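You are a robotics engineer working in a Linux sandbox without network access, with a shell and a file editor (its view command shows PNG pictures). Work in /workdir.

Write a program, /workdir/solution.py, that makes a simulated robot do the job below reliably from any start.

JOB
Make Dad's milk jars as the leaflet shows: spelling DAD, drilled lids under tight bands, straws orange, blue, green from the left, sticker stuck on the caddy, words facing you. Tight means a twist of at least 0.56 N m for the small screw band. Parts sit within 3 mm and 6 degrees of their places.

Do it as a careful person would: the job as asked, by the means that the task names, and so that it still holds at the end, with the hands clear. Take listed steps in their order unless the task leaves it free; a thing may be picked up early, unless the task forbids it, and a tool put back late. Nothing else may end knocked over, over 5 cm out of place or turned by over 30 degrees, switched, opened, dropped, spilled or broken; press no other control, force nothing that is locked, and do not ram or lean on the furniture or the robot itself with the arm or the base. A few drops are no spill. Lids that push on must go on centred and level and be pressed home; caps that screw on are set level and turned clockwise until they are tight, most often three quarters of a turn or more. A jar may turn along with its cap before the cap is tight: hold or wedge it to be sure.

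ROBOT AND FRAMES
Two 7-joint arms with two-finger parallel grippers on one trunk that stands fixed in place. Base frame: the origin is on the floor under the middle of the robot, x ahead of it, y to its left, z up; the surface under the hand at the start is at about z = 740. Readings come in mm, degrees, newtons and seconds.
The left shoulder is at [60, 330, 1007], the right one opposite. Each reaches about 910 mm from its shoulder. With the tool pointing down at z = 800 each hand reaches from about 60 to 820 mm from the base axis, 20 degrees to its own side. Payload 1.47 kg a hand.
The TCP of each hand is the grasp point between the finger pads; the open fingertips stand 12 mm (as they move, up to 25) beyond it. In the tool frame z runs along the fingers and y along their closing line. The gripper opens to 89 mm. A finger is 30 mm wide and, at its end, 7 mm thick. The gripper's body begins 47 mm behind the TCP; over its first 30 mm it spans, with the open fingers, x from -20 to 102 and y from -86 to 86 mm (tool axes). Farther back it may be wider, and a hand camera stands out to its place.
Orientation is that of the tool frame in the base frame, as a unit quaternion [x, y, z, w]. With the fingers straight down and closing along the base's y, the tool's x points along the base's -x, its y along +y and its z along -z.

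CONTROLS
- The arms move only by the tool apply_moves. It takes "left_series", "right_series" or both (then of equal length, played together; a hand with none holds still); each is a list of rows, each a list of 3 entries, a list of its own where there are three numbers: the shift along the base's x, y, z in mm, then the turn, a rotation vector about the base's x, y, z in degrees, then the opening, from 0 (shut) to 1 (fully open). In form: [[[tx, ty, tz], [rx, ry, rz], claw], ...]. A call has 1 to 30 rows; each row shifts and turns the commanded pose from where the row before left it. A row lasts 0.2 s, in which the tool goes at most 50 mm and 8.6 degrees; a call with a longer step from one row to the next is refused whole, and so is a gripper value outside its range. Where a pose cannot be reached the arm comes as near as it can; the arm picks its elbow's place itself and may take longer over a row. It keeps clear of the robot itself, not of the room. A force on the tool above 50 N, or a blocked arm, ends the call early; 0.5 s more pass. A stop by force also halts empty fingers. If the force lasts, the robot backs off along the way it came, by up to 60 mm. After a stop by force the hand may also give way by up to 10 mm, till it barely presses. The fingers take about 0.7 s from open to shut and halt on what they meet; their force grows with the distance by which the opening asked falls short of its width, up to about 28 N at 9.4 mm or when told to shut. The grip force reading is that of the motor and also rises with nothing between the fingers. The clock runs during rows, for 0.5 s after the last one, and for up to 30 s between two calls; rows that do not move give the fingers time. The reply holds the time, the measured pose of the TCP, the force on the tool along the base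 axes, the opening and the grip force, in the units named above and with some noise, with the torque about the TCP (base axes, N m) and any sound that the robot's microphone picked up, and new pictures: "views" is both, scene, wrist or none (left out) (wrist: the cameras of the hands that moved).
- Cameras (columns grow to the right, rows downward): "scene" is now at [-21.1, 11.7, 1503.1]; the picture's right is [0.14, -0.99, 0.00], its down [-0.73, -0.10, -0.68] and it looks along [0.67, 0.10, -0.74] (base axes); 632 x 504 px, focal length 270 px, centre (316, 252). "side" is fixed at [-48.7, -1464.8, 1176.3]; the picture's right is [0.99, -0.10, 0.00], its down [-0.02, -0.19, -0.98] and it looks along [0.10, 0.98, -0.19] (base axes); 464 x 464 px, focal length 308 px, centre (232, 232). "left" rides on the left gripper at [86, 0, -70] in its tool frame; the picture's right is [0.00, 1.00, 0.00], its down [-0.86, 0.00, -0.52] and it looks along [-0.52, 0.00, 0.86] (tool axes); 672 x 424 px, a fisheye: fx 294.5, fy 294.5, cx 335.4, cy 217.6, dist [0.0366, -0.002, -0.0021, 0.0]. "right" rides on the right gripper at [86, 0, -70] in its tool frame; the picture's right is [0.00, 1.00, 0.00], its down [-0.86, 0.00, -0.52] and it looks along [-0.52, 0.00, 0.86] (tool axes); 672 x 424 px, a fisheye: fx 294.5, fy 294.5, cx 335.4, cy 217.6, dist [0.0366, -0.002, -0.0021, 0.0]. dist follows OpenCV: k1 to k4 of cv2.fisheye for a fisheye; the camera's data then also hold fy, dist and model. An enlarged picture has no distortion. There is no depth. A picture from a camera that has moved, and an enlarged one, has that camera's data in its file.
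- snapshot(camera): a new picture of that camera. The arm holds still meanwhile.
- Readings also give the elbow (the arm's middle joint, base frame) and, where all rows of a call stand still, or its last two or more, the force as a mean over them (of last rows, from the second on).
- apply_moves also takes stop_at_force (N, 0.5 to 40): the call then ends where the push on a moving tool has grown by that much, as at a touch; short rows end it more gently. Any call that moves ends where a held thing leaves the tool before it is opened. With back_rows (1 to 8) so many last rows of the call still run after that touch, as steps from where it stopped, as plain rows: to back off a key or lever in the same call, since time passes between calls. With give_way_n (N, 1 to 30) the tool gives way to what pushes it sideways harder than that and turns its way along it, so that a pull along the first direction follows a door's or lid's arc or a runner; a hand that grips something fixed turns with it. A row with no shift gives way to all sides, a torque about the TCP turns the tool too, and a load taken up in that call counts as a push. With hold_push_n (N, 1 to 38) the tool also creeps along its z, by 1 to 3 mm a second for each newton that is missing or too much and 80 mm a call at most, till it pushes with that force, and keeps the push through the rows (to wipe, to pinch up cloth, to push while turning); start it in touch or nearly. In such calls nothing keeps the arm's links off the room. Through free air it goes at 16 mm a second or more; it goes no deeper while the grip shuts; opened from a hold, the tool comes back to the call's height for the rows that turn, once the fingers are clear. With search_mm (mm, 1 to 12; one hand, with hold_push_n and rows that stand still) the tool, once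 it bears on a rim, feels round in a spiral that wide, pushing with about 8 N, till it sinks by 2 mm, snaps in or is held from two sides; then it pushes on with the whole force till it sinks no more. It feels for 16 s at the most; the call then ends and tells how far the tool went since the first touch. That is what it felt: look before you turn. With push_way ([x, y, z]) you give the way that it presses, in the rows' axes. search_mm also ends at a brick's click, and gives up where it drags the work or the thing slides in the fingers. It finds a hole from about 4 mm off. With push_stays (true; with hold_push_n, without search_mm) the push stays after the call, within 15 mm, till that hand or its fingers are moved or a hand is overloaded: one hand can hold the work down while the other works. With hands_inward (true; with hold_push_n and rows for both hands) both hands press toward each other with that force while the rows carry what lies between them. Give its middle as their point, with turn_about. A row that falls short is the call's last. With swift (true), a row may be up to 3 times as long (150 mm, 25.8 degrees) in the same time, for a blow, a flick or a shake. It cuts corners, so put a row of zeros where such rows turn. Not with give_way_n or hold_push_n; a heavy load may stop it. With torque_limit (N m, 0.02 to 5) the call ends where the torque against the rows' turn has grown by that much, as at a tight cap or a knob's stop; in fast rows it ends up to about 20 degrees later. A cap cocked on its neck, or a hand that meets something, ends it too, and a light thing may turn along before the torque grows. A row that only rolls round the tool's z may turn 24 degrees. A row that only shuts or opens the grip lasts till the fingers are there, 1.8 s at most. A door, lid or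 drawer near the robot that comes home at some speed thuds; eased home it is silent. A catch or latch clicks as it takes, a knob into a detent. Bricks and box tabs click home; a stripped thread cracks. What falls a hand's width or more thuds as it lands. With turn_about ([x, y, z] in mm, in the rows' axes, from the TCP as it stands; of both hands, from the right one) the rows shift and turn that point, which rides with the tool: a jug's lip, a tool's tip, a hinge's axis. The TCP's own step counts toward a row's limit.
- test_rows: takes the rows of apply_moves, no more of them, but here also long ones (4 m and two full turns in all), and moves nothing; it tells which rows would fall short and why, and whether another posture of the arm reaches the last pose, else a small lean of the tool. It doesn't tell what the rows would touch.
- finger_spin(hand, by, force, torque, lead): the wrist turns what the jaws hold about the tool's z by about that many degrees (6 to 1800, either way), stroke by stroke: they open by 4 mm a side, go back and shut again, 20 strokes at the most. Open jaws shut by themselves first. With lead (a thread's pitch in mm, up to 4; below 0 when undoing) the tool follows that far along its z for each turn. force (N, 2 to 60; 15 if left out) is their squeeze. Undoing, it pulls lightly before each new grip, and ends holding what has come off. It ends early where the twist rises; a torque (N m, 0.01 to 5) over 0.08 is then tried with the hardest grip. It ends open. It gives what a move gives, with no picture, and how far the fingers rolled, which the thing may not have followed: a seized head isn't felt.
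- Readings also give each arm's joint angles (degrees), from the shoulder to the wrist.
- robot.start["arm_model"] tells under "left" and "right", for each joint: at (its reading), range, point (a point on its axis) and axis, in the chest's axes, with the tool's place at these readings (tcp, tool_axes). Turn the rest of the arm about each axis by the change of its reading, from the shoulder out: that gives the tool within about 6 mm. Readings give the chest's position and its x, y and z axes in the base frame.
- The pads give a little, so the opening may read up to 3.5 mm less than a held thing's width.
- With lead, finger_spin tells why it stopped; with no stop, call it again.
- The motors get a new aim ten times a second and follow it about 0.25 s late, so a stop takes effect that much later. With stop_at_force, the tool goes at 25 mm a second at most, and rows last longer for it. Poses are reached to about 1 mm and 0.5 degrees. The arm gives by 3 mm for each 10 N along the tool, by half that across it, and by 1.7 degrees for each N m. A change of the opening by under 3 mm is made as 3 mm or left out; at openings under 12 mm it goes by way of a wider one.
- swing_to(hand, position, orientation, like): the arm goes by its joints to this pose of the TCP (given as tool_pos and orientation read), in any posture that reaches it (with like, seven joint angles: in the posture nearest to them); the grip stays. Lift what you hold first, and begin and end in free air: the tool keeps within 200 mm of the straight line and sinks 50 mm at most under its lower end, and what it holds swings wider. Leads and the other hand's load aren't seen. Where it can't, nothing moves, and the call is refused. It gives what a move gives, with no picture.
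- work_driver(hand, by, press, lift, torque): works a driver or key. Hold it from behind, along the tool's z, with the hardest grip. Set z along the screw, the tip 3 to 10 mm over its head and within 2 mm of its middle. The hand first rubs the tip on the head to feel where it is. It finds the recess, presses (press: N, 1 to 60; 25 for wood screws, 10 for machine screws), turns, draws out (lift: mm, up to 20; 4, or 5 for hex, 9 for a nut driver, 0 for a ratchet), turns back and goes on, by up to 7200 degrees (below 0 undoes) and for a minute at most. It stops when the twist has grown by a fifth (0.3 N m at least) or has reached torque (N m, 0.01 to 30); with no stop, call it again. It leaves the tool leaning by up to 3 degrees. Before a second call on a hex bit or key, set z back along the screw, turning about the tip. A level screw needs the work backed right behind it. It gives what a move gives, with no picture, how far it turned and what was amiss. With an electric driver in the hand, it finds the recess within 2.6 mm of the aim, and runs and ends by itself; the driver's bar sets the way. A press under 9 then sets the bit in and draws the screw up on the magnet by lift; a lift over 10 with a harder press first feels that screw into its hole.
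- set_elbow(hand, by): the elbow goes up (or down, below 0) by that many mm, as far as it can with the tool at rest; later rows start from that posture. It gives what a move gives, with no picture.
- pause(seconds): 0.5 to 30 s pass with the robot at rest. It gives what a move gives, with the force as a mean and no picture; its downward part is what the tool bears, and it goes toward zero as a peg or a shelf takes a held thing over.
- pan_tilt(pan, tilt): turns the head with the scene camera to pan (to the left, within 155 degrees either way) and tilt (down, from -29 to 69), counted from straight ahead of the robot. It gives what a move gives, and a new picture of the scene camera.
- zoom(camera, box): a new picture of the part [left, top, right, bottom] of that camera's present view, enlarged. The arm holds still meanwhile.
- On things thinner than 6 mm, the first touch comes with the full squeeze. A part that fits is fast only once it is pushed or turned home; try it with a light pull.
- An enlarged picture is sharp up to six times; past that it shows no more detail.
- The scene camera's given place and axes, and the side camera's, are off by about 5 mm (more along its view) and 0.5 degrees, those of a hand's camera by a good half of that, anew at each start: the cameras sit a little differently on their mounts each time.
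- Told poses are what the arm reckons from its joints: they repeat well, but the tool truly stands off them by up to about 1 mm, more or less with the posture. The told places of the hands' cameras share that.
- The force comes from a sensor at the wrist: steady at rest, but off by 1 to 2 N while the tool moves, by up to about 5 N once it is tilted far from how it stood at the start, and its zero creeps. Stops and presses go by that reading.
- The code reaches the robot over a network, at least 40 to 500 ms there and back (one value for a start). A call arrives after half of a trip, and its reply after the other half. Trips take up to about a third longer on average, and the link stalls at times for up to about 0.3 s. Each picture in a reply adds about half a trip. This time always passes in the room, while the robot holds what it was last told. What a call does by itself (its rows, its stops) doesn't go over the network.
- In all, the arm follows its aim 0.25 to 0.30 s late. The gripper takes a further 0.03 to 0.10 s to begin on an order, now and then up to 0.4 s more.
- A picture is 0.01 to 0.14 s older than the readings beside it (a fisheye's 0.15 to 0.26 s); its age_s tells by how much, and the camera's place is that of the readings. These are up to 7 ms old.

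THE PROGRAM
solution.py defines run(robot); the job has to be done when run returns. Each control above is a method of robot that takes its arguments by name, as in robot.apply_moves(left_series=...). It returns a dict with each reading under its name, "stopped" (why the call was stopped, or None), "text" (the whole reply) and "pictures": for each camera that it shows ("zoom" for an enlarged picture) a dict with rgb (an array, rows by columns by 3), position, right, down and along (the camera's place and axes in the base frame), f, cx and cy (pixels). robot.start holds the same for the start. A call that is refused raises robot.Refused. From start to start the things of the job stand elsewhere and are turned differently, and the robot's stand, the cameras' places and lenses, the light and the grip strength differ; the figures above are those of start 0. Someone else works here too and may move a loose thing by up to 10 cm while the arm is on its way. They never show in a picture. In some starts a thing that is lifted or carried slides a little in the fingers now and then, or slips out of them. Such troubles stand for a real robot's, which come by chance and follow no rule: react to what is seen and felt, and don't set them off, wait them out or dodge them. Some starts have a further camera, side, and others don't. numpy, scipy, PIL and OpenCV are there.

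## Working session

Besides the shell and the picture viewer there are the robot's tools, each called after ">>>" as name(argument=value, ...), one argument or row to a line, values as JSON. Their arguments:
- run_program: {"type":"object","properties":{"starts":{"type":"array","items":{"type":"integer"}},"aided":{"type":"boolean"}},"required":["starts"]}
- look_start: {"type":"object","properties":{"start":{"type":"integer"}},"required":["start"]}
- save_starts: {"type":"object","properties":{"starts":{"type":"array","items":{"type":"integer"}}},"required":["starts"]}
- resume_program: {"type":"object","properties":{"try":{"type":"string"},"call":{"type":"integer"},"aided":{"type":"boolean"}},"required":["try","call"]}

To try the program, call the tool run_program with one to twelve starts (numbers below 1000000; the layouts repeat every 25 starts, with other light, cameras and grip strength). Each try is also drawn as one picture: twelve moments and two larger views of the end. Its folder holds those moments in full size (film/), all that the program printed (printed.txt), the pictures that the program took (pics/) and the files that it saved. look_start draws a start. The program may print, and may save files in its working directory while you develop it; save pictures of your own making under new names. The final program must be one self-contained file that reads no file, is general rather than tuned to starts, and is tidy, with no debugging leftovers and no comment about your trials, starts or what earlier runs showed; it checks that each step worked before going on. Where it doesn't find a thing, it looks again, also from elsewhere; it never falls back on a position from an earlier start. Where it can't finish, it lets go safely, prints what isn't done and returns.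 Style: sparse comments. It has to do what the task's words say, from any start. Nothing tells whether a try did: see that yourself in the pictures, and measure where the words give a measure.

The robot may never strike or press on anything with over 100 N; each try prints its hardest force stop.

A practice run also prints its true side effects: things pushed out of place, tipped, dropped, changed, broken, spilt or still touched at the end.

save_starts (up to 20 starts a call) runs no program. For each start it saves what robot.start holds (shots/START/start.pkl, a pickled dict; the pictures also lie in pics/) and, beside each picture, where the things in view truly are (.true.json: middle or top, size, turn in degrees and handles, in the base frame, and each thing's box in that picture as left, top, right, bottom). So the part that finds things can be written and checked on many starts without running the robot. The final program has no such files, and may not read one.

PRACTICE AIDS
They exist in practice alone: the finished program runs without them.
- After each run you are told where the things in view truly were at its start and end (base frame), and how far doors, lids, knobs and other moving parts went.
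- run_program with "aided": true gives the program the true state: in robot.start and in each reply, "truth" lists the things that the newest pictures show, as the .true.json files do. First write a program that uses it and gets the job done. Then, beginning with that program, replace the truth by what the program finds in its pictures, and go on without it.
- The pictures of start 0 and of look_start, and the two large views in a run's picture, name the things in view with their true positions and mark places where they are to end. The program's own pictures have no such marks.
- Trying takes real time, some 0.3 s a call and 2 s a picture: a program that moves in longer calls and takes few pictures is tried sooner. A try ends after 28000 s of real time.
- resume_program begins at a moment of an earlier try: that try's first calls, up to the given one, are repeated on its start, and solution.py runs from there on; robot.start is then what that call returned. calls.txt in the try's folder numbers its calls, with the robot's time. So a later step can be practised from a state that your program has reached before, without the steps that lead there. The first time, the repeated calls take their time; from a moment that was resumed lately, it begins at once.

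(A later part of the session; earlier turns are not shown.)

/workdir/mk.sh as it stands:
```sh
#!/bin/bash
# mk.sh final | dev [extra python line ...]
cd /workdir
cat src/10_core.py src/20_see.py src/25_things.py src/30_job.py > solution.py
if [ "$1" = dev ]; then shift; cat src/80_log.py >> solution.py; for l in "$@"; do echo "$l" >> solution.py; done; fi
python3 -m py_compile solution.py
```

```bash
cd /workdir && cat src/30_job.py
```

```text
# ---------------------------------------------------------------- the job

HOME = np.array([428.0, -5.0, CADDY_TOP])
WORD = dict(zip(POCKETS, "DAD"))
STRAWS = dict(zip(POCKETS, ("orange", "blue", "green")))
JAR_TOP = POCKET_FLOOR + MILK_HEIGHT + MOUTH
LID_TOP = JAR_TOP + 2
TIGHT = 0.56
SURE = 0.42
TRIES = 5
OVERHEAD = 78.0
SIDEWAYS_POSTURE = [25.0, 47.0, -15.0, 151.0, 5.0, -82.0, 105.0]


class Held:
    """A thing between the fingers: where it sits in the tool's frame, and where the camera sees it there."""

    def __init__(self, arm, kind, pos, width):
        self.arm, self.kind, self.width = arm, kind, width
        score, seen, _ = kind.spot(arm.look(pos, kind.radius + 15), [pos], np.eye(3), 6)
        if score < 0.7 * SURE:
            raise Trouble(f"the {kind.name} is not between the fingers")
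        self.offset, self.seen, self.frame = arm.rot.T @ (pos - arm.pos), arm.rot.T @ (seen - arm.pos), arm.rot.T
        arm.grip(0)
        self.feel()

    def feel(self):
        if abs(self.arm.gap - self.width) > 3:
            raise Trouble(f"the {self.kind.name} is not in the hand")

    def look(self):
        """Follows any slide in the fingers."""
        self.feel()
        arm, kind = self.arm, self.kind
        pos, rot = arm.pos + arm.rot @ self.seen, arm.rot @ self.frame
        view = arm.look(pos, kind.radius + 15)
        score, now, now_rot = kind.fit(view, pos, rot, (2, 2, 0, 0, 0, 0), 1.5)
        if score < SURE or abs((now - pos) @ arm.rot[:, 0]) > 0.8:
            guesses = [pos + depth * arm.rot[:, 2] for depth in (-3, 0, 3, 6, 10, 14)]
            score, now, now_rot = best([(score + 0.03, now, now_rot), kind.spot(view, guesses, rot, 12, tilt=3)])
        if score < 0.7 * SURE:
            raise Trouble(f"the {kind.name} has slid in the fingers")
        slide = arm.rot.T @ (now - pos)
        self.offset, self.seen, self.frame = self.offset + slide, self.seen + slide, arm.rot.T @ now_rot

    def bring(self, pos, heading, within=0.4):
        """Brings the thing, level, to a place."""
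        rot = down(heading)
        rot = turning(rot @ self.frame[:, 2], UP) @ rot
        self.arm.settle(pos - rot @ self.offset, rot, within, step=20)

    @property
    def pos(self):
        return self.arm.pos + self.arm.rot @ self.offset

    def lower(self, z, force, step=5.0):
        """Lowers the thing toward a height till it bears; gives the height that it came to."""
        self.arm.touch(self.arm.pos[2] + z - self.pos[2], force, step)
        self.feel()
        return self.pos[2]


class Job:
    def __init__(self, robot):
        self.link = Link(robot)
        self.left, self.right = Arm(self.link, "left"), Arm(self.link, "right")
        self.head = Head(self.link)
        self.caddy_pos, self.caddy_rot = HOME, np.eye(3)
        self.leads = {}
        self.filled = []
        self.steadied = False
        self.tries = 0
        self.faults = []

    def steps(self):
        yield "checking the hands' cameras", self.calibrate
        yield "turning the caddy to the front", self.place_caddy
        yield "the sticker", self.stick_sticker
        for number in range(len(POCKETS)):
            yield f"jar {number + 1}", self.place_jar
        for number, y in enumerate(POCKETS):
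            yield f"lid {number + 1}", functools.partial(self.place_lid, y)
        for number, y in enumerate(POCKETS):
            yield f"band {number + 1}", functools.partial(self.place_band, y)
            yield f"tightening band {number + 1}", functools.partial(self.tighten, y)
        for y in POCKETS[::-1]:
            yield f"the {STRAWS[y]} straw", functools.partial(self.place_straw, y)
        yield "the last look", self.inspect

    def attempt(self, name, step):
        for self.tries in range(TRIES):
            try:
                step()
                return True
            except Trouble as trouble:
                print(f"{name}: {trouble}")
                self.let_go()
        return False

    def let_go(self):
        """Sets down what is held and clears the hands."""
        self.steadied = False
        self.leads.clear()
        for arm in (self.right, self.left):
            with contextlib.suppress(Trouble):
                if arm.holding:
                    arm.touch(TABLE + 15, 3)
                    arm.grip(arm.gap + 16)
            with contextlib.suppress(Trouble):
                arm.shift(15 * UP, rows=3)
                arm.rise(935)
            with contextlib.suppress(Trouble):
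                arm.park()

    # ------------------------------------------------------------ finding things

    def on_caddy(self, x, y, z):
        return at(self.caddy_pos + self.caddy_rot @ (x, y, 0), z)

    def over_caddy(self, pos, margin=0):
        return bool(np.all(np.abs(self.caddy_rot.T @ (pos - self.caddy_pos))[:2] < np.add((66, 115), margin)))

    def overview(self, arm=None):
        """Pictures of the whole top, by the head or else by a hand."""
        for y in (330, 0, -330):
            middle = np.array([590.0, y, 780.0])
            if arm is None:
                yield self.head.look(middle, 260), middle
            elif y * arm.sign >= 0:
                arm.swing(np.array([470.0, y, 1050.0]), down(0))
                yield arm.look(), middle

    def survey(self, kind, arm=None):
        """Likely places for things of a kind, the likeliest first."""
        hits = []
        for hit in ranked(hit for view, middle in self.overview(arm) for hit in kind.scan(view, middle)):
            if hit[0] > SURE and all(apart(hit[1], other[1]) > 50 for other in hits):
                hits.append(hit)
        return hits

    def see(self, arm, kind, guesses, reach, rot=np.eye(3), tilt=0):
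        view = arm.look(guesses[0], kind.radius + reach + 5)
        score, pos, rot = kind.spot(view, guesses, rot, reach, tilt)
        if score < SURE * (0.6 if kind is CADDY else 1):
            raise Trouble(f"the {kind.name} is not where it was")
        return pos, rot

    def look_down(self, arm, kind, guess, heading, z, reach=12):
        """Measures a thing from straight above, where its height doesn't matter."""
        for _ in range(2):
            arm.move(arm.within_reach(at(guess - OVERHEAD * way(heading), z)), down(heading))
            before, (guess, _) = guess, self.see(arm, kind, [guess], reach)
            if apart(before, guess) < 6:
                break
        return guess

    def find(self, arm, kind, examine):
        """Follows leads till one bears examining; when they run out, looks for new ones, at last from elsewhere."""
        for eye in ("old leads", None, None, arm):
            if eye != "old leads":
                arm.park()
                hits = [hit for hit in self.survey(kind, eye) if not self.placed(kind, hit[1])]
                sure = [hit for hit in hits[:3] if hit[0] > 0.8 * hits[0][0]]
                self.leads[kind] = sorted(sure, key=lambda hit: hit[1][0] + abs(hit[1][1])) + hits[len(sure):4]
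            while self.leads.get(kind):
                _, pos, rot = self.leads[kind].pop(0)
                if np.linalg.norm(arm.within_reach(at(pos, 780)) - at(pos, 780)) < 40:
                    with contextlib.suppress(Trouble):
                        return examine(pos, rot)
        raise Trouble(f"no {kind.name} was found")

    def placed(self, kind, pos):
        """Whether a lead, taken from afar at the height of the trays, points at the filled caddy."""
        return kind is not CADDY and any(apart(pos, self.on_caddy(POCKET_ROW + 35, y, 0)) < 60 for y in self.filled)

    def measure_caddy(self, arm, heading, reach=10):
        arm.move(arm.within_reach(at(self.on_caddy(DECK, 0, 0) + 30 * way(heading), 915)), down(heading))
        self.caddy_pos, self.caddy_rot = self.see(arm, CADDY, [self.caddy_pos], reach, self.caddy_rot)

    def survey_caddy(self):
        """Finds the caddy anew, roughly."""
        self.left.park()
        self.right.park()
        hits = self.survey(CADDY) or self.survey(CADDY, self.left) or self.survey(CADDY, self.right)
        if not hits:
            raise Trouble("the caddy was not found")
        _, self.caddy_pos, self.caddy_rot = hits[0]

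    def visit_caddy(self, arm):
        """Brings an empty hand over the caddy and measures it, wherever it has gone."""
        if self.tries:
            self.survey_caddy()
        heading = yaw(self.caddy_rot) + 90
        arm.swing(arm.within_reach(self.on_caddy(DECK, 0, 960)), down(heading))
        arm.grip(FULL_GAP)
        self.measure_caddy(arm, heading, 30)

    # ------------------------------------------------------------ the steps

    def calibrate(self):
        """The fingertips tell how each camera sits on its hand."""
        for arm in (self.left, self.right):
            place = np.array([390.0, (400.0 + 25 * self.tries) * arm.sign, 830.0])
            arm.swing(at(place, 950), down(90 * arm.sign))
            arm.move(place, gap=60)
            arm.shift(rows=2)
            score, error = find_fingers(arm.look(arm.pos + 5 * arm.rot[:, 2], 55), arm.pos, arm.rot, arm.gap)
            if score < SURE:
                raise Trouble(f"the {arm.name} camera doesn't show the fingers")
            arm.lens_error -= arm.rot.T @ error
            arm.rise(950)

    def place_caddy(self):
        self.survey_caddy()
        goal = HOME + DECK * way(0)
        arm = self.left if self.on_caddy(DECK, 0, 0)[1] > 0 else self.right
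        side = arm.easier_side(self.caddy_pos, yaw(self.caddy_rot), goal, 0)
        arm.swing(arm.within_reach(self.on_caddy(DECK, 0, 950)), down(yaw(self.caddy_rot) + side))
        arm.grip(84)
        self.measure_caddy(arm, yaw(self.caddy_rot) + side, 35)
        arm.settle(self.on_caddy(DECK, 0, 820), down(yaw(self.caddy_rot) + side), 1.5)
        self.see(arm, CADDY, [self.caddy_pos], 3, self.caddy_rot)
        if arm.touch(CADDY_TOP + 4, 6) or abs(arm.grip(0) - 64) > 3:
            arm.grip(84)
            raise Trouble("the fingers missed the caddy's deck")
        arm.rise(CADDY_TOP + 24, step=10)
        arm.move([goal[0], arm.pos[1], arm.pos[2]], step=30)
        arm.move(at(goal, arm.pos[2]), down(side), step=30)
        arm.touch(CADDY_TOP - 4, 5)
        arm.grip(84)
        arm.rise(860)
        self.caddy_pos, self.caddy_rot = HOME, np.eye(3)
        self.measure_caddy(arm, side, 20)
        if apart(self.caddy_pos, HOME) > 12 or abs(yaw(self.caddy_rot)) > 2.5:
            raise Trouble("the caddy stands askew")
        arm.park()

    def stick_sticker(self):
        if self.tries:
            self.visit_caddy(self.left)
            self.left.park()
        self.peel_sticker()
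        self.lay_sticker()
        self.press_sticker()

    def peel_sticker(self):
        """The right hand pinches the sticker's free edge; the left holds its tray down."""
        left, right = self.left, self.right

        def examine(pos, rot):
            right.swing(at(pos - 60 * way(0), 940), down(-90))
            right.move(at(pos, 880), gap=FULL_GAP)
            return self.see(right, STICKER, [pos], 35, rot)

        pos, rot = self.find(right, STICKER, examine)
        ahead, aside = rot[:, 1], -rot[:, 0]
        sideways = leaning(azimuth(ahead), 68, -90)
        right.move(at(pos - 70 * way(0), 990), gap=24)
        right.swing(at(pos - 90 * ahead, 925), sideways, SIDEWAYS_POSTURE)
        right.move(pos - 80 * ahead + 5 * aside + 55 * UP)
        pos, rot = self.see(right, STICKER, [pos], 8, rot)

        slanted = leaning(azimuth(ahead) - 65, 35, 0)
        on_tray = at(pos + 6 * ahead + 71 * aside, TRAY) - tip_length(0) * slanted[:, 2]
        left.swing(np.array([450.0, pos[1] + 330, 950.0]), down(-65))
        left.move(on_tray + 80 * UP, slanted, gap=0)
        left.settle(on_tray + 14 * UP, slanted, 1.5)
        if not left.touch(on_tray[2] - 5, 4, 3) or left.pos[2] > on_tray[2] + 9:
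            raise Trouble("the left hand missed the tray")
        left.press(18, 0.35, push_stays=True)

        pos, rot = self.see(right, STICKER, [pos], 8, rot)
        ahead, aside = rot[:, 1], -rot[:, 0]
        sideways = leaning(azimuth(ahead), 68, -90)
        pinch = at(pos - 8.7 * ahead + 4.5 * aside, 787.5) - tip_length(0) * sideways[:, 2]
        right.settle(pinch - 20 * ahead, sideways)
        if right.move(pinch, step=4, stop_at_force=5) and np.linalg.norm(right.pos - pinch) > 3:
            right.move(pinch - 30 * ahead)
            raise Trouble("the fingers met the sticker's block")
        self.sticker = right.rot.T @ (pos - right.pos), right.rot.T @ rot
        right.grip(0)
        right.shift(14 * UP, rows=7)
        right.shift(26 * UP, rows=5)
        left.shift(20 * UP, rows=2)
        left.rise(860)
        left.move([450.0, max(200.0, left.pos[1]), 950.0], down(-30))

    def lay_sticker(self):
        """The far edge goes down first; the left fingers keep the sticker from following the right ones out."""
        left, right = self.left, self.right
        offset, frame = self.sticker
        sideways = leaning(yaw(self.caddy_rot), 68, -90)
        right.move(self.on_caddy(DECK, 0, 830) - sideways @ offset, sideways, step=25)
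        right.move(self.on_caddy(DECK, 0, 795) - sideways @ offset, step=25)
        left.move(self.on_caddy(0, 0, 900), down(yaw(self.caddy_rot)), gap=FULL_GAP)
        self.caddy_pos, self.caddy_rot = self.see(left, CADDY, [self.caddy_pos], 12, self.caddy_rot)
        for clearance in (4, 4, 1.5, 1.5, 1.5):
            pos, rot = self.see(left, STICKER, [right.pos + right.rot @ offset], 10, right.rot @ frame, tilt=4)
            offset, frame = right.rot.T @ (pos - right.pos), right.rot.T @ rot
            turn = turning(rot[:, 0], -self.caddy_rot[:, 1])
            far_edge, goal = pos + 18 * rot[:, 1], self.on_caddy(DECK + 18, 0, CADDY_TOP + 0.5)
            if apart(far_edge, goal) < 0.6 and angle_between(rot[:, 0], -self.caddy_rot[:, 1]) < 0.7 and clearance < 2:
                break
            right.settle(goal + clearance * UP + turn @ (right.pos - far_edge), turn @ right.rot, 0.4)
        right.settle(at(right.pos, right.pos[2] + goal[2] - (right.pos + right.rot @ (offset + 18 * frame[:, 1]))[2]),
                     right.rot, 0.4)

        near_edge = right.pos + right.rot @ (offset - 17.7 * frame[:, 1])
        near_edge += self.caddy_rot[:, 1] * (self.caddy_rot[:, 1] @ (right.pos - near_edge))
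        behind = leaning(yaw(self.caddy_rot) + 180, 32, 180)
        stop = near_edge + (9 - tip_length(39)) * behind[:, 2] - 15 * behind[:, 0]
        left.move(stop - 50 * behind[:, 2] - 4 * behind[:, 0], behind, gap=39)
        left.settle(stop - 22 * behind[:, 2] - 4 * behind[:, 0], behind)
        left.move(stop - 4 * behind[:, 0], step=4, stop_at_force=3)
        left.move(stop + 1.5 * behind[:, 0], step=0.5, stop_at_force=1)

        right.opening = 6
        right.shift(3 * UP, rows=2)
        right.shift(rows=3)
        right.shift(-15 * right.rot[:, 2], rows=15)
        right.shift(-6 * self.caddy_rot[:, 0], rows=3)
        left.shift(-6 * behind[:, 0], rows=2)
        left.shift(-20 * behind[:, 2], rows=2)
        left.move(self.on_caddy(30, 60, 930), down(0))
        right.move(right.pos + (0, 0, 30))
        right.move(self.on_caddy(10, -130, 925))
        right.park()

    def press_sticker(self):
        left = self.left
        heading = yaw(self.caddy_rot)
        left.move(self.on_caddy(DECK, 0, 820), down(heading), gap=0)
        for y in (0, 28, -28):
            left.move(self.on_caddy(DECK, y, 806))
            left.touch(790, 3, 3)
            left.press(25, 0.25)
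            left.rise(806)
        left.move(self.on_caddy(0, 0, 900), gap=FULL_GAP)
        self.caddy_pos, self.caddy_rot = self.see(left, CADDY, [self.caddy_pos], 12, self.caddy_rot)
        place = self.on_caddy(DECK, 0, CADDY_TOP + 0.5)
        pos, rot = self.see(left, STICKER, [place], 15, self.caddy_rot @ rz(-90))
        if apart(pos, place) > 3 or angle_between(rot[:, 1], self.caddy_rot[:, 0]) > 6:
            self.faults.append(f"the sticker is stuck {apart(pos, place):.0f} mm off its place")

    def examine_jar(self, pos, _):
        """Goes round a jar till its label shows; gives its place, its frame and its pocket."""
        arm = self.left
        if arm.pos[2] > 950 or apart(arm.pos, pos) > 150:
            arm.rise(900)
            arm.swing(arm.within_reach(at(pos - 40 * way(0), 960)), down(arm.bearing(pos) + 150))
        for turn in (160, 70, -20, -110, 115, 25, -65, -155):
            heading = arm.bearing(pos) + turn
            arm.move(arm.within_reach(at(pos + 15 * way(heading), 885)), down(heading), gap=FULL_GAP)
            view = arm.look(pos, 85)
            score, pos, _ = JAR.spot(view, [at(pos, z) for z in JAR.heights], np.eye(3), 50)
            if score < SURE or self.over_caddy(pos):
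                break
            score, letter, rot = read_label(view, pos)
            free = [y for y in POCKETS[::-1] if WORD[y] == letter and y not in self.filled]
            if score > SURE and free:
                return pos, rot, free[0]
        raise Trouble("no jar with a label that is wanted")

    def place_jar(self):
        arm = self.left
        if self.tries:
            self.visit_caddy(arm)
        pos, rot, y = self.find(arm, JAR, self.examine_jar)
        front = yaw(self.caddy_rot) + 180
        side = arm.easier_side(pos, yaw(rot), self.on_caddy(POCKET_ROW, y, 0), front)
        pos = self.look_down(arm, JAR, pos, yaw(rot) + side, 885)
        pos[2] = min(JAR.heights, key=lambda z: abs(z - pos[2]))
        arm.settle(at(pos, 875), down(yaw(rot) + side), gap=72)
        self.see(arm, JAR, [pos], 4)
        if arm.touch(pos[2] + 11, 5):
            raise Trouble("the fingers met the jar")
        jar = Held(arm, JAR, pos, 54.3)

        arm.rise(arm.pos[2] + TRAY + 16 - (pos[2] - MILK_HEIGHT), step=15)
        jar.look()
        before = self.on_caddy(-55, 190, arm.pos[2])
        arm.move([max(before[0], 440.0), arm.pos[1], arm.pos[2]], step=20)
        arm.move(before, down(front + side), step=20)
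        jar.look()
        hover = CADDY_TOP + MILK_HEIGHT + 10
        jar.bring(at(before, hover), front + side, 2)
        jar.bring(self.on_caddy(-55, y, hover), front + side, 2)
        self.caddy_pos, self.caddy_rot = self.see(arm, CADDY, [self.caddy_pos], 12, self.caddy_rot)
        jar.look()
        jar.bring(self.on_caddy(POCKET_ROW, y, hover - 4), yaw(self.caddy_rot) + 180 + side)
        seat = POCKET_FLOOR + MILK_HEIGHT
        if jar.lower(seat - 8, 4) > seat + 8:
            arm.shift(rows=5, hold_push_n=6, search_mm=4)
            if jar.lower(seat - 8, 4) > seat + 8:
                arm.rise(arm.pos[2] + 8)
                jar.bring(self.on_caddy(-55, y, hover), front + side, 2)
                jar.bring(at(before, hover), front + side, 2)
                raise Trouble("the jar didn't go into its pocket")
        arm.grip(70)
        arm.rise(890)
        self.filled.append(y)
        if len(self.filled) == len(POCKETS):
            arm.park()

    def fetch(self, kind, width, reach_down, hint=None):
        """Takes a lid or a band with the fingertips this far under its top, and brings it beside the jars."""
        arm = self.right
        heading = (90, 90, 135, -135, 160)[self.tries]

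        def examine(pos, _):
            if arm.pos[2] > 950:
                arm.swing(arm.within_reach(at(pos - 50 * way(0), 930)), down(heading))
            arm.move(arm.within_reach(at(pos - 35 * way(heading), 885)), down(heading), gap=FULL_GAP)
            pos, _ = self.see(arm, kind, [at(pos, z) for z in kind.heights], 40)
            return self.look_down(arm, kind, pos, heading, 880 if self.over_caddy(pos, 100) else 835)

        pos = self.find(arm, kind, examine)
        pos[2] = min(kind.heights, key=lambda z: abs(z - pos[2]))
        held = self.take(kind, pos, heading, width, reach_down)
        arm.rise(arm.pos[2] + 20, step=10)
        arm.rise(822)
        if not self.over_caddy(pos, 100):
            arm.move(self.on_caddy(POCKET_ROW, -200, arm.pos[2]), down(90), step=30)
        arm.rise(897)
        return held

    def take(self, kind, pos, heading, width, reach_down):
        arm = self.right
        grip = pos + (tip_length(width) - reach_down) * UP
        arm.settle(grip + 25 * UP, down(heading), 0.5, gap=width + 14)
        if arm.touch(grip[2], 3, 4):
            if arm.pos[2] > grip[2] + 1.5:
                raise Trouble(f"the fingers met something beside the {kind.name}")
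            arm.shift(3 * UP)
        return Held(arm, kind, pos, width)

    def place_lid(self, y):
        arm = self.right
        if self.tries:
            self.visit_caddy(arm)
        lid = self.fetch(LID, 46.8, 5)
        milk = self.look_down(arm, JAR, self.on_caddy(POCKET_ROW, y, POCKET_FLOOR + MILK_HEIGHT), 90, 897)
        for _ in range(3):
            lid.look()
            lid.bring(at(milk, LID_TOP + 8), 90, 0.3)
            lid.lower(LID_TOP - 5, 2, 2)
            arm.grip(62)
            arm.rise(890)
            pos = self.look_down(arm, LID, at(milk, LID_TOP), 90, 897, 20)
            if apart(pos, milk) < 1.5:
                return
            lid = self.take(LID, at(pos, LID_TOP), 90, 46.8, 4)
            arm.rise(arm.pos[2] + 10, step=5)
        raise Trouble("the lid doesn't sit on the middle of its jar")

    def steady_caddy(self):
        """The left hand leans on the caddy's corner, so that it doesn't turn with a band."""
        if self.steadied:
            return
        arm = self.left
        self.right.park()
        self.visit_caddy(arm)
        slanted = leaning(yaw(self.caddy_rot) - 85, 55, 90)
        corner = self.on_caddy(-48, 101, CADDY_TOP + 6) - tip_length(0) * slanted[:, 2]
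        arm.move(corner + (0, 150, 130), down(5), gap=0)
        arm.move(corner + (0, 100, 80), slanted)
        arm.settle(corner + 12 * UP, slanted, 1)
        if not arm.touch(corner[2] - 12, 2, 3):
            raise Trouble("the left hand missed the caddy")
        arm.press(15, 0.25, push_stays=True)
        self.steadied = True

    def place_band(self, y):
        arm = self.right
        self.steady_caddy()
        band = self.fetch(BAND, 51.2, 10.7)
        lid = self.look_down(arm, LID, self.on_caddy(POCKET_ROW, y, LID_TOP), 90, 897)
        on_rim = LID_TOP + BAND_DEPTH
        for miss in range(8):
            band.look()
            band.bring(at(lid, on_rim + 4) + 0.7 * (miss > 0) * way(100 * miss), 90, 0.25)
            if band.lower(on_rim - 13, 3, 2) < on_rim - 5:
                return
            arm.rise(arm.pos[2] + 6)
        raise Trouble("the band doesn't go over the lid")

    def tighten(self, y):
        arm = self.right
        if self.tries:
            self.steady_caddy()
            arm.swing(self.on_caddy(POCKET_ROW, y, 930), down(90))
            top = self.look_down(arm, BAND, self.on_caddy(POCKET_ROW, y, LID_TOP + 4), 90, 897)
            self.take(BAND, top, 90, 51.2, 10.7)
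        self.link.call("finger_spin", hand="right", by=720, force=20, torque=0.8, lead=4)
        slack = arm.read("torque")[2]
        arm.grip(0)
        for _ in range(25):
            arm.shift(turn=-1.5)
            if arm.read("torque")[2] - slack > TIGHT + 0.06:
                break
        else:
            arm.grip(66)
            raise Trouble("the band isn't tight")
        # The jar has turned as far as its pocket lets it: back to the middle of its play.
        arm.move(None, rz(6.5) @ arm.rot)
        arm.grip(66)
        arm.rise(900)

    def take_straw(self, colour):
        """Draws a straw from its holder; gives its lower end in the tool's frame and its hole."""
        arm = self.left
        slanted = leaning(-45, 15, 180)
        to_tips = tip_length(7) * slanted[:, 2]
        for eye in (None, None, arm):
            arm.park()
            score, top = best(search_straw(view, at(middle, 900), 115, colour, 240, 2.0)
                              for view, middle in self.overview(eye))
            if score > 0.18:
                break
        else:
            raise Trouble(f"no {colour} straw was found")
        arm.swing(at(top - 140 * way(0), 990), down(135))
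        views = []
        for offset in (25 * way(135) + 55 * way(225), 10 * way(135)):
            arm.move(top + offset + 16 * UP - to_tips, slanted, gap=FULL_GAP)
            views.append(arm.look(top - 50 * UP, 85))
            score, top = search_straw(views[-1], top, 115, colour, 45, 1.0)
            if score < 0.18:
                raise Trouble(f"the {colour} straw is not where it was")
        score, grip, axis = straw_axis(views, top - 20 * UP, -85, 10)
        if score < SURE or apart(grip, top) > 15:
            raise Trouble(f"the {colour} straw doesn't show clearly")
        arm.settle(grip + 32 * UP - to_tips, slanted, 1, gap=30)
        if arm.move(grip - to_tips, step=5, stop_at_force=3) or abs(arm.grip(0) - 6.8) > 2:
            arm.grip(30)
            raise Trouble(f"the fingers missed the {colour} straw")
        foot = arm.rot.T @ (grip - (STRAW_LENGTH - 20) * axis - arm.pos)
        arm.move(arm.pos + 45 * axis, step=10)
        return foot

    def place_straw(self, y):
        arm = self.left
        if self.steadied:
            self.let_go()
        if self.tries:
            self.visit_caddy(arm)
        foot = self.take_straw(STRAWS[y])
        arm.move(arm.pos + (-90, 0, 60), step=25)
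        slanted = leaning(-80, 15, 180)
        hole = self.on_caddy(POCKET_ROW, y, LID_TOP)
        arm.move(self.on_caddy(POCKET_ROW, 200, LID_TOP + 25) - slanted @ foot, slanted, step=30)
        arm.settle(hole + 22 * UP - slanted @ foot, slanted, step=30)
        for _ in range(8):
            if not arm.holding:
                raise Trouble("the straw is not in the hand")
            hole, place, axis = self.sight_straw(hole)
            if apart(hole, place) > 0.5 or angle_between(axis, UP) > 1:
                turn = turning(axis, UP)
                arm.settle(hole + turn @ (arm.pos - place), turn @ arm.rot, 0.35)
                continue
            above = arm.pos
            if not (arm.touch(above[2] - 14, 1.5) or arm.touch(above[2] - 32, 1.5, 1.5)):
                break
            arm.settle(above, arm.rot)
        else:
            raise Trouble("the straw doesn't go into the hole")
        if not arm.touch(above[2] - 104, 1.5):
            arm.touch(above[2] - 122, 1.5, 1.5)
        arm.grip(30)
        arm.rise(arm.pos[2] + 45)
        top = at(hole, POCKET_FLOOR + 5 + STRAW_LENGTH)
        if search_straw(arm.look(top - 30 * UP, 55), top, 55, STRAWS[y], 4, 0.5)[0] < 0.15:
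            self.faults.append(f"the {STRAWS[y]} straw doesn't stand upright in its jar")

    def sight_straw(self, hole):
        """The hole, where the straw points at its height and the straw's direction, as the hand and the head see them."""
        views = [self.left.look(hole + 30 * UP, 60), self.head.look(hole + 45 * UP, 85)]
        for view in views:
            score, seen, _ = SHUT_TOP.spot(view, [hole + UP], np.eye(3), 25)
            if score < 0.7 * SURE:
                raise Trouble("the lid's hole doesn't show")
            _, seen, _ = fit(HOLE, [view], seen - UP, np.eye(3), (0.5, 0.5, 0, 0, 0, 0), 0.5)
            if view is views[0]:
                hole = seen
            view.origin += hole - seen
        score, place, axis = straw_axis(views, hole, 28, 95)
        if score < SURE:
            raise Trouble("the straw doesn't show in the hand")
        return hole, place, axis

    def inspect(self):
        self.left.park()
        self.right.park()


def run(robot):
    job = Job(robot)
    steps = list(job.steps())
    while steps and job.attempt(*steps[0]):
        steps.pop(0)
    for undone in job.faults + [name for name, _ in steps]:
        print("Not done:", undone)
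```

```bash
cd /workdir && cat src/80_log.py; cat dev/pv.py dev/lg.py
```

```text
# ================= DEV ONLY
import json, time, os, sys, pickle, base64
np.set_printoptions(precision=2, suppress=True, linewidth=200)
class Dev:
    n = 0; tag = ''; truth = []; t0 = time.time(); step = ''; job = None
def say(*a): print('#%d %ds' % (Dev.n, time.time() - Dev.t0), *a, flush=True)
def where():
    f = sys._getframe(2); out = []
    while f:
        if f.f_code.co_qualname.startswith(('Job.', 'Held.')) and f.f_code.co_name not in ('attempt', 'find'): out.append(f.f_code.co_name)
        f = f.f_back
    return '.'.join(out[::-1])
_call = Link.call
def _logged(self, control, **k):
    Dev.n += 1
    try: r = _call(self, control, **k)
    except Trouble as t: say('REFUSED', t); Dev.n -= 1; raise
    s = self.state; h = 'left' if 'left_series' in k or k.get('hand') == 'left' else 'right'
    if r.get('stopped') or 'stop_at_force' in k or 'hold_push_n' in k or control == 'finger_spin':
        say('  ', where(), h, s[h + '_tool_pos'], 'F', s[h + '_contact_force'], 'T', s[h + '_torque'], 'gap', s[h + '_finger_gap'], (r.get('stopped') or '')[:70])
    if control == 'finger_spin' or 'search_mm' in k: say(r['text'].split('\n')[-3:])
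    for l in r.get('text', '').split('\n'):
        if any(w in l for w in ('sound', 'heard', 'thud', 'click', 'crack')): say('SOUND', l)
    if r.get('pictures'):
        Dev.truth = r.get('truth', [])
        with open('log.jsonl', 'a') as f:
            f.write(json.dumps(dict(n=Dev.n, tag=where(), step=Dev.step, cam=k.get('camera', 'scene'), name=list(r['pictures'])[0], truth=Dev.truth, time=s['time'],
                lens={a.name: a.lens_error.tolist() for a in (Dev.job.left, Dev.job.right)} if Dev.job else {},
                state={k: v for k, v in s.items() if k.startswith(('left', 'right'))})) + '\n')
    return r
Link.call = _logged
def T(name, near, r=60):
    return sorted([t for t in Dev.truth if name in t['name'] and apart(t['centre'], near) < r], key=lambda t: np.linalg.norm(np.subtract(t['centre'], near)))
def ts(t): return 'true %s yaw %d tilt %d z %s' % (t['centre'][:2], t['yaw'], t['tilt'], t['foot_top_z'])
_spot = Kind.spot
def _spot2(self, view, guesses, rot, reach, tilt=0):
    s, p, R = _spot(self, view, guesses, rot, reach, tilt)
    t = T({'jar': 'mason', 'lid': 'drilled', 'lid under its band': 'drilled'}.get(self.name, self.name), p)
    say(where(), self.name, '%.2f' % s, p, 'yaw %.1f tilt %.1f' % (yaw(R), angle_between(R[:, 2], UP)), ts(t[0]) if t else '')
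    return s, p, R
Kind.spot = _spot2
def _wrap(name):
    f = globals()[name]
    def g(*a, **k):
        r = f(*a, **k); say(where(), name, *[('%.2f' % x if isinstance(x, float) else 'yaw %.1f' % yaw(x) if np.ndim(x) == 2 else x) for x in r]); return r
    globals()[name] = g
for _n in ('read_label', 'search_straw', 'straw_axis', 'find_fingers'): _wrap(_n)
_hl = Held.look
def _hl2(self):
    a = self.offset; _hl(self); t = T({'jar': 'mason', 'lid': 'drilled'}.get(self.kind.name, self.kind.name), self.pos)
    say(where(), 'held', self.kind.name, self.offset, 'slide', self.offset - a, 'tilt %.1f' % angle_between(self.frame[:, 2], -UP), 'pos', self.pos, ts(t[0]) if t else '')
Held.look = _hl2
_sv = Job.survey
def _sv2(self, kind, arm=None):
    h = _sv(self, kind, arm); say('survey', kind.name, ' '.join('%.2f(%d,%d)' % (s, p[0], p[1]) for s, p, _ in h[:6])); return h
Job.survey = _sv2
_ti = Trouble.__init__
def _ti2(self, *a): _ti(self, *a); say('TROUBLE', where(), *a)
Trouble.__init__ = _ti2
RESUME = None
def run(robot):
    Dev.job = job = Job(robot); steps = list(job.steps()); K = {k.name: k for k in (CADDY, STICKER, JAR, LID, BAND)}
    if RESUME:
        st = json.loads(RESUME); steps = steps[[n for n, _ in steps].index(st['step']):]; Dev.n += st['n']
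        for a in (job.left, job.right): a.lens_error = np.array(st[a.name][0]); a.opening = st[a.name][1]
        job.caddy_pos, job.caddy_rot = map(np.array, st['caddy']); job.filled = st['filled']; job.steadied = st['steadied']
        job.leads = {K[k]: [(s, np.array(p), np.array(r)) for s, p, r in v] for k, v in st['leads'].items()}
    while steps and steps[0][0] != globals().get('UNTIL'):
        Dev.step = steps[0][0]; say('=====', Dev.step, 'time', job.link.state['time'])
        with open('state.jsonl', 'a') as f:
            f.write(json.dumps(dict(step=Dev.step, n=Dev.n, caddy=[job.caddy_pos.tolist(), job.caddy_rot.tolist()], filled=job.filled, steadied=job.steadied,
                leads={k.name: [(s, p.tolist(), r.tolist()) for s, p, r in v] for k, v in job.leads.items()},
                **{a.name: (a.lens_error.tolist(), a.opening) for a in (job.left, job.right)})) + '\n')
        if not job.attempt(*steps[0]): break
        steps.pop(0)
    say('END', job.faults, [n for n, _ in steps])
# perception dev helpers
import sys,glob,json;sys.path.insert(0,'/workdir/dev')
from lg import *
import lg
for _f in('10_core','20_see','25_things'):
    if os.path.exists('/workdir/src/%s.py'%_f): exec(compile(open('/workdir/src/%s.py'%_f).read(),_f,'exec'))
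LOOKS=sorted(glob.glob('/workdir/runs/029_*')+glob.glob('/workdir/runs/030_*'))
def tool(e,h=None):
    h=h or e['cam'];s=e['state'];return np.array(s[h+'_tool_pos']),Rotation.from_quat(s[h+'_orientation']).as_matrix()
def view(e,err=None):
    p=pic(e);v=View(p);v.rgb=p['rgb'];v.e=e
    if err is not None and e['cam'] in err: v.origin=v.origin+tool(e)[1]@err[e['cam']]
    return v
def tr(e,name,near=None):
    o=[t for t in e['truth'] if name in t['name']]
    return sorted(o,key=lambda t:t['centre'][1] if near is None else np.linalg.norm(np.array(t['centre'])[:2]-near[:2]))
def yaw_of(rot): return np.degrees(np.arctan2(rot[1,0],rot[0,0]))
def gam(im): return (255*np.clip(im/np.percentile(im,99.5),0,1)**.75).astype(np.uint8)
def draw(v,*shapes,k=1,crop=None):
    im=cv2.resize(gam(v.rgb),None,fx=k,fy=k,interpolation=cv2.INTER_CUBIC);P=[]
    for s in shapes:
        for p in v.project(s.seen_from(v.origin).points):
            P.append(p);cv2.circle(im,tuple(np.round(((p+.5)*k-.5)*16).astype(int).clip(-1e5,1e5).astype(int).tolist()),16,(255,0,255),-1,cv2.LINE_AA,4)
    if crop:
        P=np.array(P)*k;a=np.maximum(P.min(0)-crop,0).astype(int);b=(P.max(0)+crop).astype(int);im=im[a[1]:b[1],a[0]:b[0]]
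    return im
def flat(v,pos,rot,hx,hy,cell):
    gx=np.arange(-hx,hx+1e-6,cell);gy=np.arange(hy,-hy-1e-6,-cell)
    P=pos+gx[None,:,None]*rot[:,0]+gy[:,None,None]*rot[:,1]
    return cv2.remap(v.rgb,v.project(P).astype(np.float32),None,cv2.INTER_CUBIC)
_err={}
def lens(r):
    if r not in _err:
        _err[r]={}
        for e in entries(r,'fingers'):
            p,R=tool(e);s,d=find_fingers(view(e),p,R,min(FULL_GAP,e['state'][e['cam']+'_finger_gap']));_err[r][e['cam']]=-R.T@d;_err[r][e['cam']+'_s']=s
    return _err[r]
def views(r,tag): return [view(e,lens(r)) for e in entries(r,tag)]
import json,glob,sys,os,cv2,numpy as np
np.set_printoptions(precision=2,suppress=True,linewidth=200)
def entries(run,tag=None):
    out=[]
    if not run.startswith('/'): run='/workdir/runs/'+run
    L=[json.loads(l) for l in open(run+'/log.jsonl')]
    F=sorted([f[:-5] for f in glob.glob(run+'/pics/*.json') if 'true' not in f],key=lambda f:int(os.path.basename(f).split('_')[0]))[-len(L):]
    for e,f in zip(L,F):
        assert f.endswith(e['name']),(f,e['n'])
        e['path']=f
        if tag is None or e['tag']==tag or (tag.endswith('*') and e['tag'].startswith(tag[:-1])):
            e['run']=run;out.append(e)
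    return out
def epath(e): return e['path']
def pic(e):
    f=epath(e);p=json.load(open(f+'.json'));p['rgb']=cv2.imread(f+'.png')[...,::-1].copy();return p
def tile(ims,out,cols=3,w=None):
    if w: ims=[cv2.resize(i,None,fx=w/i.shape[1],fy=w/i.shape[1],interpolation=cv2.INTER_AREA) for i in ims]
    H=max(i.shape[0] for i in ims);W=max(i.shape[1] for i in ims);rows=(len(ims)+cols-1)//cols
    o=np.zeros((rows*H,cols*W,3),np.uint8)
    for k,i in enumerate(ims): o[k//cols*H:k//cols*H+i.shape[0],k%cols*W:k%cols*W+i.shape[1]]=i[...,::-1] if i.ndim==3 else i[...,None]
    cv2.imwrite(out,o)
if __name__=='__main__':
    run=sys.argv[1];ims=[]
    for t in sys.argv[4:]:
        sel=None
        if ':' in t: t,sel=t.split(':');sel=[int(x) for x in sel.split(',')]
        E=entries(run,t)
        for e in (E if sel is None else [E[i] for i in sel]):
            im=pic(e)['rgb'];im=(255*(im/255.)**.75).astype(np.uint8);cv2.putText(im,'%d %s'%(e['n'],e['tag']),(5,20),0,.7,(255,255,0),2);ims.append(im)
    tile(ims,'/workdir/pics/m.png',int(sys.argv[2]),int(sys.argv[3]))
```

```bash
cd /workdir && ./mk.sh dev 'TRIES=1' && ls runs | tail -20
```

```text
023_start10
024_start10
025_start10
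026_start10
027_start10
028_start10
029_start104
029_start112
030_start102
030_start105
030_start107
030_start111
030_start113
030_start114
030_start115
030_start118
030_start119
030_start120
030_start122
030_start124
```

>>> run_program(
  starts=[10,6],
  aided=true,
)

```text
start 10: the program ran to its end; ended at 176 s after 122 calls; force stops 0; side effects: none; picture: runs/031_start10/film.png
truly, at the start (base frame, mm): oak jar caddy middle [579.0, 67.0, 757.0], turned 25.0 degrees; small mason jar middle [592.0, 362.0, 793.0], turned -91.0 degrees; small drilled lid middle [660.0, -135.0, 759.0], turned -90.0 degrees; striped straw middle [756.0, 338.0, 825.0], turned -91.0 degrees; small mason jar middle [604.0, 268.0, 793.0], turned -91.0 degrees; small drilled lid middle [660.0, -227.0, 759.0], turned -90.0 degrees; striped straw middle [759.0, 458.0, 825.0], turned -91.0 degrees; small mason jar middle [584.0, 454.0, 793.0], turned 79.0 degrees; small drilled lid middle [660.0, -319.0, 759.0], turned -90.0 degrees; striped straw middle [758.0, 398.0, 825.0], turned -91.0 degrees; speech bubble sticker middle [570.0, -210.0, 786.0], turned -90.0 degrees; small screw band middle [747.0, -135.0, 753.0], turned -90.0 degrees; small screw band middle [747.0, -319.0, 753.0], turned -90.0 degrees; small screw band middle [747.0, -227.0, 753.0], turned -90.0 degrees; lid tray middle [655.0, -230.0, 763.0], turned -90.0 degrees; jar tray middle [652.0, 360.0, 760.0], turned -91.0 degrees
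truly, at the end (base frame, mm): oak jar caddy middle [427.0, -6.0, 757.0], turned -90.0 degrees; small mason jar middle [592.0, 362.0, 793.0], turned -91.0 degrees; small drilled lid middle [660.0, -135.0, 759.0], turned -90.0 degrees; striped straw middle [756.0, 338.0, 825.0], turned -91.0 degrees; small mason jar middle [604.0, 268.0, 793.0], turned -91.0 degrees; small drilled lid middle [660.0, -227.0, 759.0], turned -90.0 degrees; striped straw middle [759.0, 458.0, 825.0], turned -91.0 degrees; small mason jar middle [584.0, 454.0, 793.0], turned 79.0 degrees; small drilled lid middle [660.0, -319.0, 759.0], turned -90.0 degrees; striped straw middle [758.0, 398.0, 825.0], turned -91.0 degrees; speech bubble sticker middle [394.0, -4.0, 774.0], turned -87.0 degrees; small screw band middle [747.0, -135.0, 753.0], turned -90.0 degrees; small screw band middle [747.0, -319.0, 753.0], turned -90.0 degrees; small screw band middle [747.0, -227.0, 753.0], turned -90.0 degrees
0.0] yaw -90 tilt 0 z [786.0, 787.0]
#49 88s    stick_sticker.peel_sticker left [570.3, -123.5, 774.7] F [-0.2, 0.2, 0.5] T [0.0, -0.04, 0.06] gap 0.0 stopped in row 5 (left hand): the force on the tool changed by as much
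#50 105s    stick_sticker.peel_sticker left [569.9, -123.3, 774.6] F [-2.9, 2.3, 20.7] T [0.0, 0.06, 0.04] gap 0.0 
#51 107s stick_sticker.peel_sticker.see sticker 0.48 [ 570.23 -208.72  786.14] yaw -90.1 tilt 0.0 true [570.0, -210.0] yaw -90 tilt 0 z [786.0, 787.0]
#53 128s    stick_sticker.peel_sticker right [539.2, -204.5, 796.8] F [2.4, 3.9, -1.4] T [-0.23, -0.08, -0.53] gap 23.7 
#63 208s stick_sticker.lay_sticker.see caddy 0.83 [426.06  -7.13 774.11] yaw 0.2 tilt 0.0 true [427.0, -6.0] yaw -90 tilt 0 z [740.0, 774.0]
#64 209s stick_sticker.lay_sticker.see sticker 0.72 [390.91  -7.57 793.15] yaw -90.6 tilt 20.8 true [391.0, -7.0] yaw -90 tilt 22 z [785.0, 801.0]
#70 217s stick_sticker.lay_sticker.see sticker 0.74 [393.07  -7.95 783.6 ] yaw -89.9 tilt 22.6 true [394.0, -8.0] yaw -89 tilt 22 z [776.0, 792.0]
#76 225s stick_sticker.lay_sticker.see sticker 0.74 [392.91  -6.81 784.73] yaw -89.8 tilt 22.8 true [394.0, -7.0] yaw -89 tilt 22 z [777.0, 793.0]
#82 232s stick_sticker.lay_sticker.see sticker 0.74 [393.9   -7.97 783.48] yaw -89.8 tilt 22.9 true [395.0, -8.0] yaw -89 tilt 22 z [776.0, 792.0]
#88 242s stick_sticker.lay_sticker.see sticker 0.74 [392.8   -7.18 782.97] yaw -89.7 tilt 22.8 true [394.0, -7.0] yaw -89 tilt 22 z [776.0, 791.0]
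#99 259s    stick_sticker.lay_sticker left [368.5, -0.6, 811.1] F [-0.5, -0.1, 0.7] T [0.03, -0.13, -0.02] gap 38.7 
#100 263s    stick_sticker.lay_sticker left [371.9, -0.3, 809.0] F [-0.8, 0.1, 0.7] T [0.02, -0.13, -0.03] gap 38.7 stopped in row 14 (left hand): the force on the tool changed by as muc
#113 282s    stick_sticker.press_sticker left [391.7, -7.0, 802.6] F [-0.4, 0.2, 0.4] T [-0.01, -0.07, -0.01] gap 0.0 stopped in row 5 (left hand): the force on the tool changed by as much
#114 286s    stick_sticker.press_sticker left [390.9, -6.2, 798.9] F [-6.7, 5.2, 27.0] T [0.17, 0.15, -0.04] gap 0.0 
#116 288s TROUBLE stick_sticker.press_sticker the left hand did not reach [391.  -6. 806.]
the sticker: the left hand did not reach [391.  -6. 806.]
#122 298s END [] ['the sticker', 'jar 1', 'jar 2', 'jar 3', 'lid 1', 'lid 2', 'lid 3', 'band 1', 'tightening band 1', 'band 2', 'tightening band 2', 'band 3', 'tightening band 3', 'the green straw', 'the blue straw', 'the orange straw', 'the last look']

start 6: the program ran to its end; ended at 96 s after 59 calls; force stops 0; side effects: none; picture: runs/031_start6/film.png
truly, at the start (base frame, mm): oak jar caddy middle [609.0, -78.0, 757.0], turned -85.0 degrees; small mason jar middle [595.0, 220.0, 793.0], turned -90.0 degrees; small drilled lid middle [656.0, -289.0, 759.0], turned -92.0 degrees; striped straw middle [760.0, 200.0, 825.0], turned -90.0 degrees; small mason jar middle [610.0, 127.0, 793.0], turned -90.0 degrees; small drilled lid middle [653.0, -380.0, 759.0], turned -92.0 degrees; striped straw middle [760.0, 320.0, 825.0], turned -90.0 degrees; small mason jar middle [577.0, 322.0, 793.0], turned 111.0 degrees; small drilled lid middle [650.0, -472.0, 759.0], turned -92.0 degrees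; striped straw middle [760.0, 260.0, 825.0], turned -90.0 degrees; speech bubble sticker middle [563.0, -361.0, 786.0], turned -92.0 degrees; small screw band middle [743.0, -291.0, 753.0], turned -92.0 degrees; small screw band middle [737.0, -475.0, 753.0], turned -92.0 degrees; small screw band middle [740.0, -383.0, 753.0], turned -92.0 degrees; lid tray middle [648.0, -383.0, 763.0], turned -92.0 degrees; jar tray middle [655.0, 220.0, 760.0], turned -90.0 degrees
truly, at the end (base frame, mm): oak jar caddy middle [428.0, -3.0, 757.0], turned -90.0 degrees; small mason jar middle [595.0, 220.0, 793.0], turned -90.0 degrees; small drilled lid middle [656.0, -289.0, 759.0], turned -92.0 degrees; striped straw middle [760.0, 200.0, 825.0], turned -90.0 degrees; small mason jar middle [610.0, 127.0, 793.0], turned -90.0 degrees; small drilled lid middle [653.0, -381.0, 759.0], turned -92.0 degrees; striped straw middle [760.0, 320.0, 825.0], turned -90.0 degrees; small mason jar middle [577.0, 322.0, 793.0], turned 111.0 degrees; small drilled lid middle [650.0, -472.0, 759.0], turned -92.0 degrees; striped straw middle [760.0, 260.0, 825.0], turned -90.0 degrees; speech bubble sticker middle [563.0, -361.0, 786.0], turned -92.0 degrees; small screw band middle [743.0, -291.0, 753.0], turned -92.0 degrees; small screw band middle [737.0, -475.0, 753.0], turned -92.0 degrees; small screw band middle [740.0, -383.0, 753.0], turned -92.0 degrees; lid tray middle [648.0, -383.0, 763.0], turned -92.0 degrees
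#3 3s ===== checking the hands' cameras time 1.6
#7 10s calibrate find_fingers 0.88 [-0.28  1.91  0.88]
#12 20s calibrate find_fingers 0.84 [0.88 0.26 0.67]
#13 22s ===== turning the caddy to the front time 22.5
#18 30s survey caddy 0.78(610,-67) 0.64(663,-62) 0.59(604,5) 0.54(619,-138) 0.53(655,11) 0.52(871,306)
#22 36s place_caddy.measure_caddy.see caddy 0.81 [610.47 -79.38 774.63] yaw 4.4 tilt 0.0 true [609.0, -78.0] yaw -85 tilt 0 z [740.0, 774.0]
#28 42s place_caddy.see caddy 0.78 [609.52 -78.81 774.44] yaw 4.5 tilt 0.0 true [609.0, -78.0] yaw -85 tilt 0 z [740.0, 774.0]
#29 45s    place_caddy right [576.6, -81.9, 779.0] F [0.5, -0.2, -0.2] T [0.03, 0.08, 0.0] gap 83.9 
#34 56s    place_caddy right [394.0, -4.8, 779.2] F [0.2, 0.1, -4.7] T [-0.02, 0.21, 0.03] gap 64.0 stopped in row 8 (right hand): the force on the tool changed by as muc
#38 61s place_caddy.measure_caddy.see caddy 0.86 [428.68  -5.02 773.91] yaw -0.2 tilt 0.0 true [428.0, -3.0] yaw -90 tilt 0 z [740.0, 774.0]
#39 63s ===== the sticker time 60.2
#42 67s survey sticker 0.82(571,-348) 0.56(723,219) 0.47(724,320) 0.45(846,-229) 0.45(360,9) 0.45(900,-231)
#45 72s stick_sticker.peel_sticker.examine.see sticker 0.80 [ 563.9  -360.32  786.45] yaw -91.9 tilt 0.0 true [563.0, -361.0] yaw -92 tilt 0 z [786.0, 787.0]
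#49 79s stick_sticker.peel_sticker.see sticker 0.48 [ 563.94 -360.52  785.78] yaw -92.2 tilt 0.0 true [563.0, -361.0] yaw -92 tilt 0 z [786.0, 787.0]
#53 91s    stick_sticker.peel_sticker left [567.5, -276.7, 774.9] F [-1.3, 0.1, 0.6] T [0.06, -0.13, 0.1] gap 0.0 stopped in row 6 (left hand): the force on the tool changed by as much
#53 91s TROUBLE stick_sticker.peel_sticker the left hand missed the tray
the sticker: the left hand missed the tray
#59 133s END [] ['the sticker', 'jar 1', 'jar 2', 'jar 3', 'lid 1', 'lid 2', 'lid 3', 'band 1', 'tightening band 1', 'band 2', 'tightening band 2', 'band 3', 'tightening band 3', 'the green straw', 'the blue straw', 'the orange straw', 'the last look']
```

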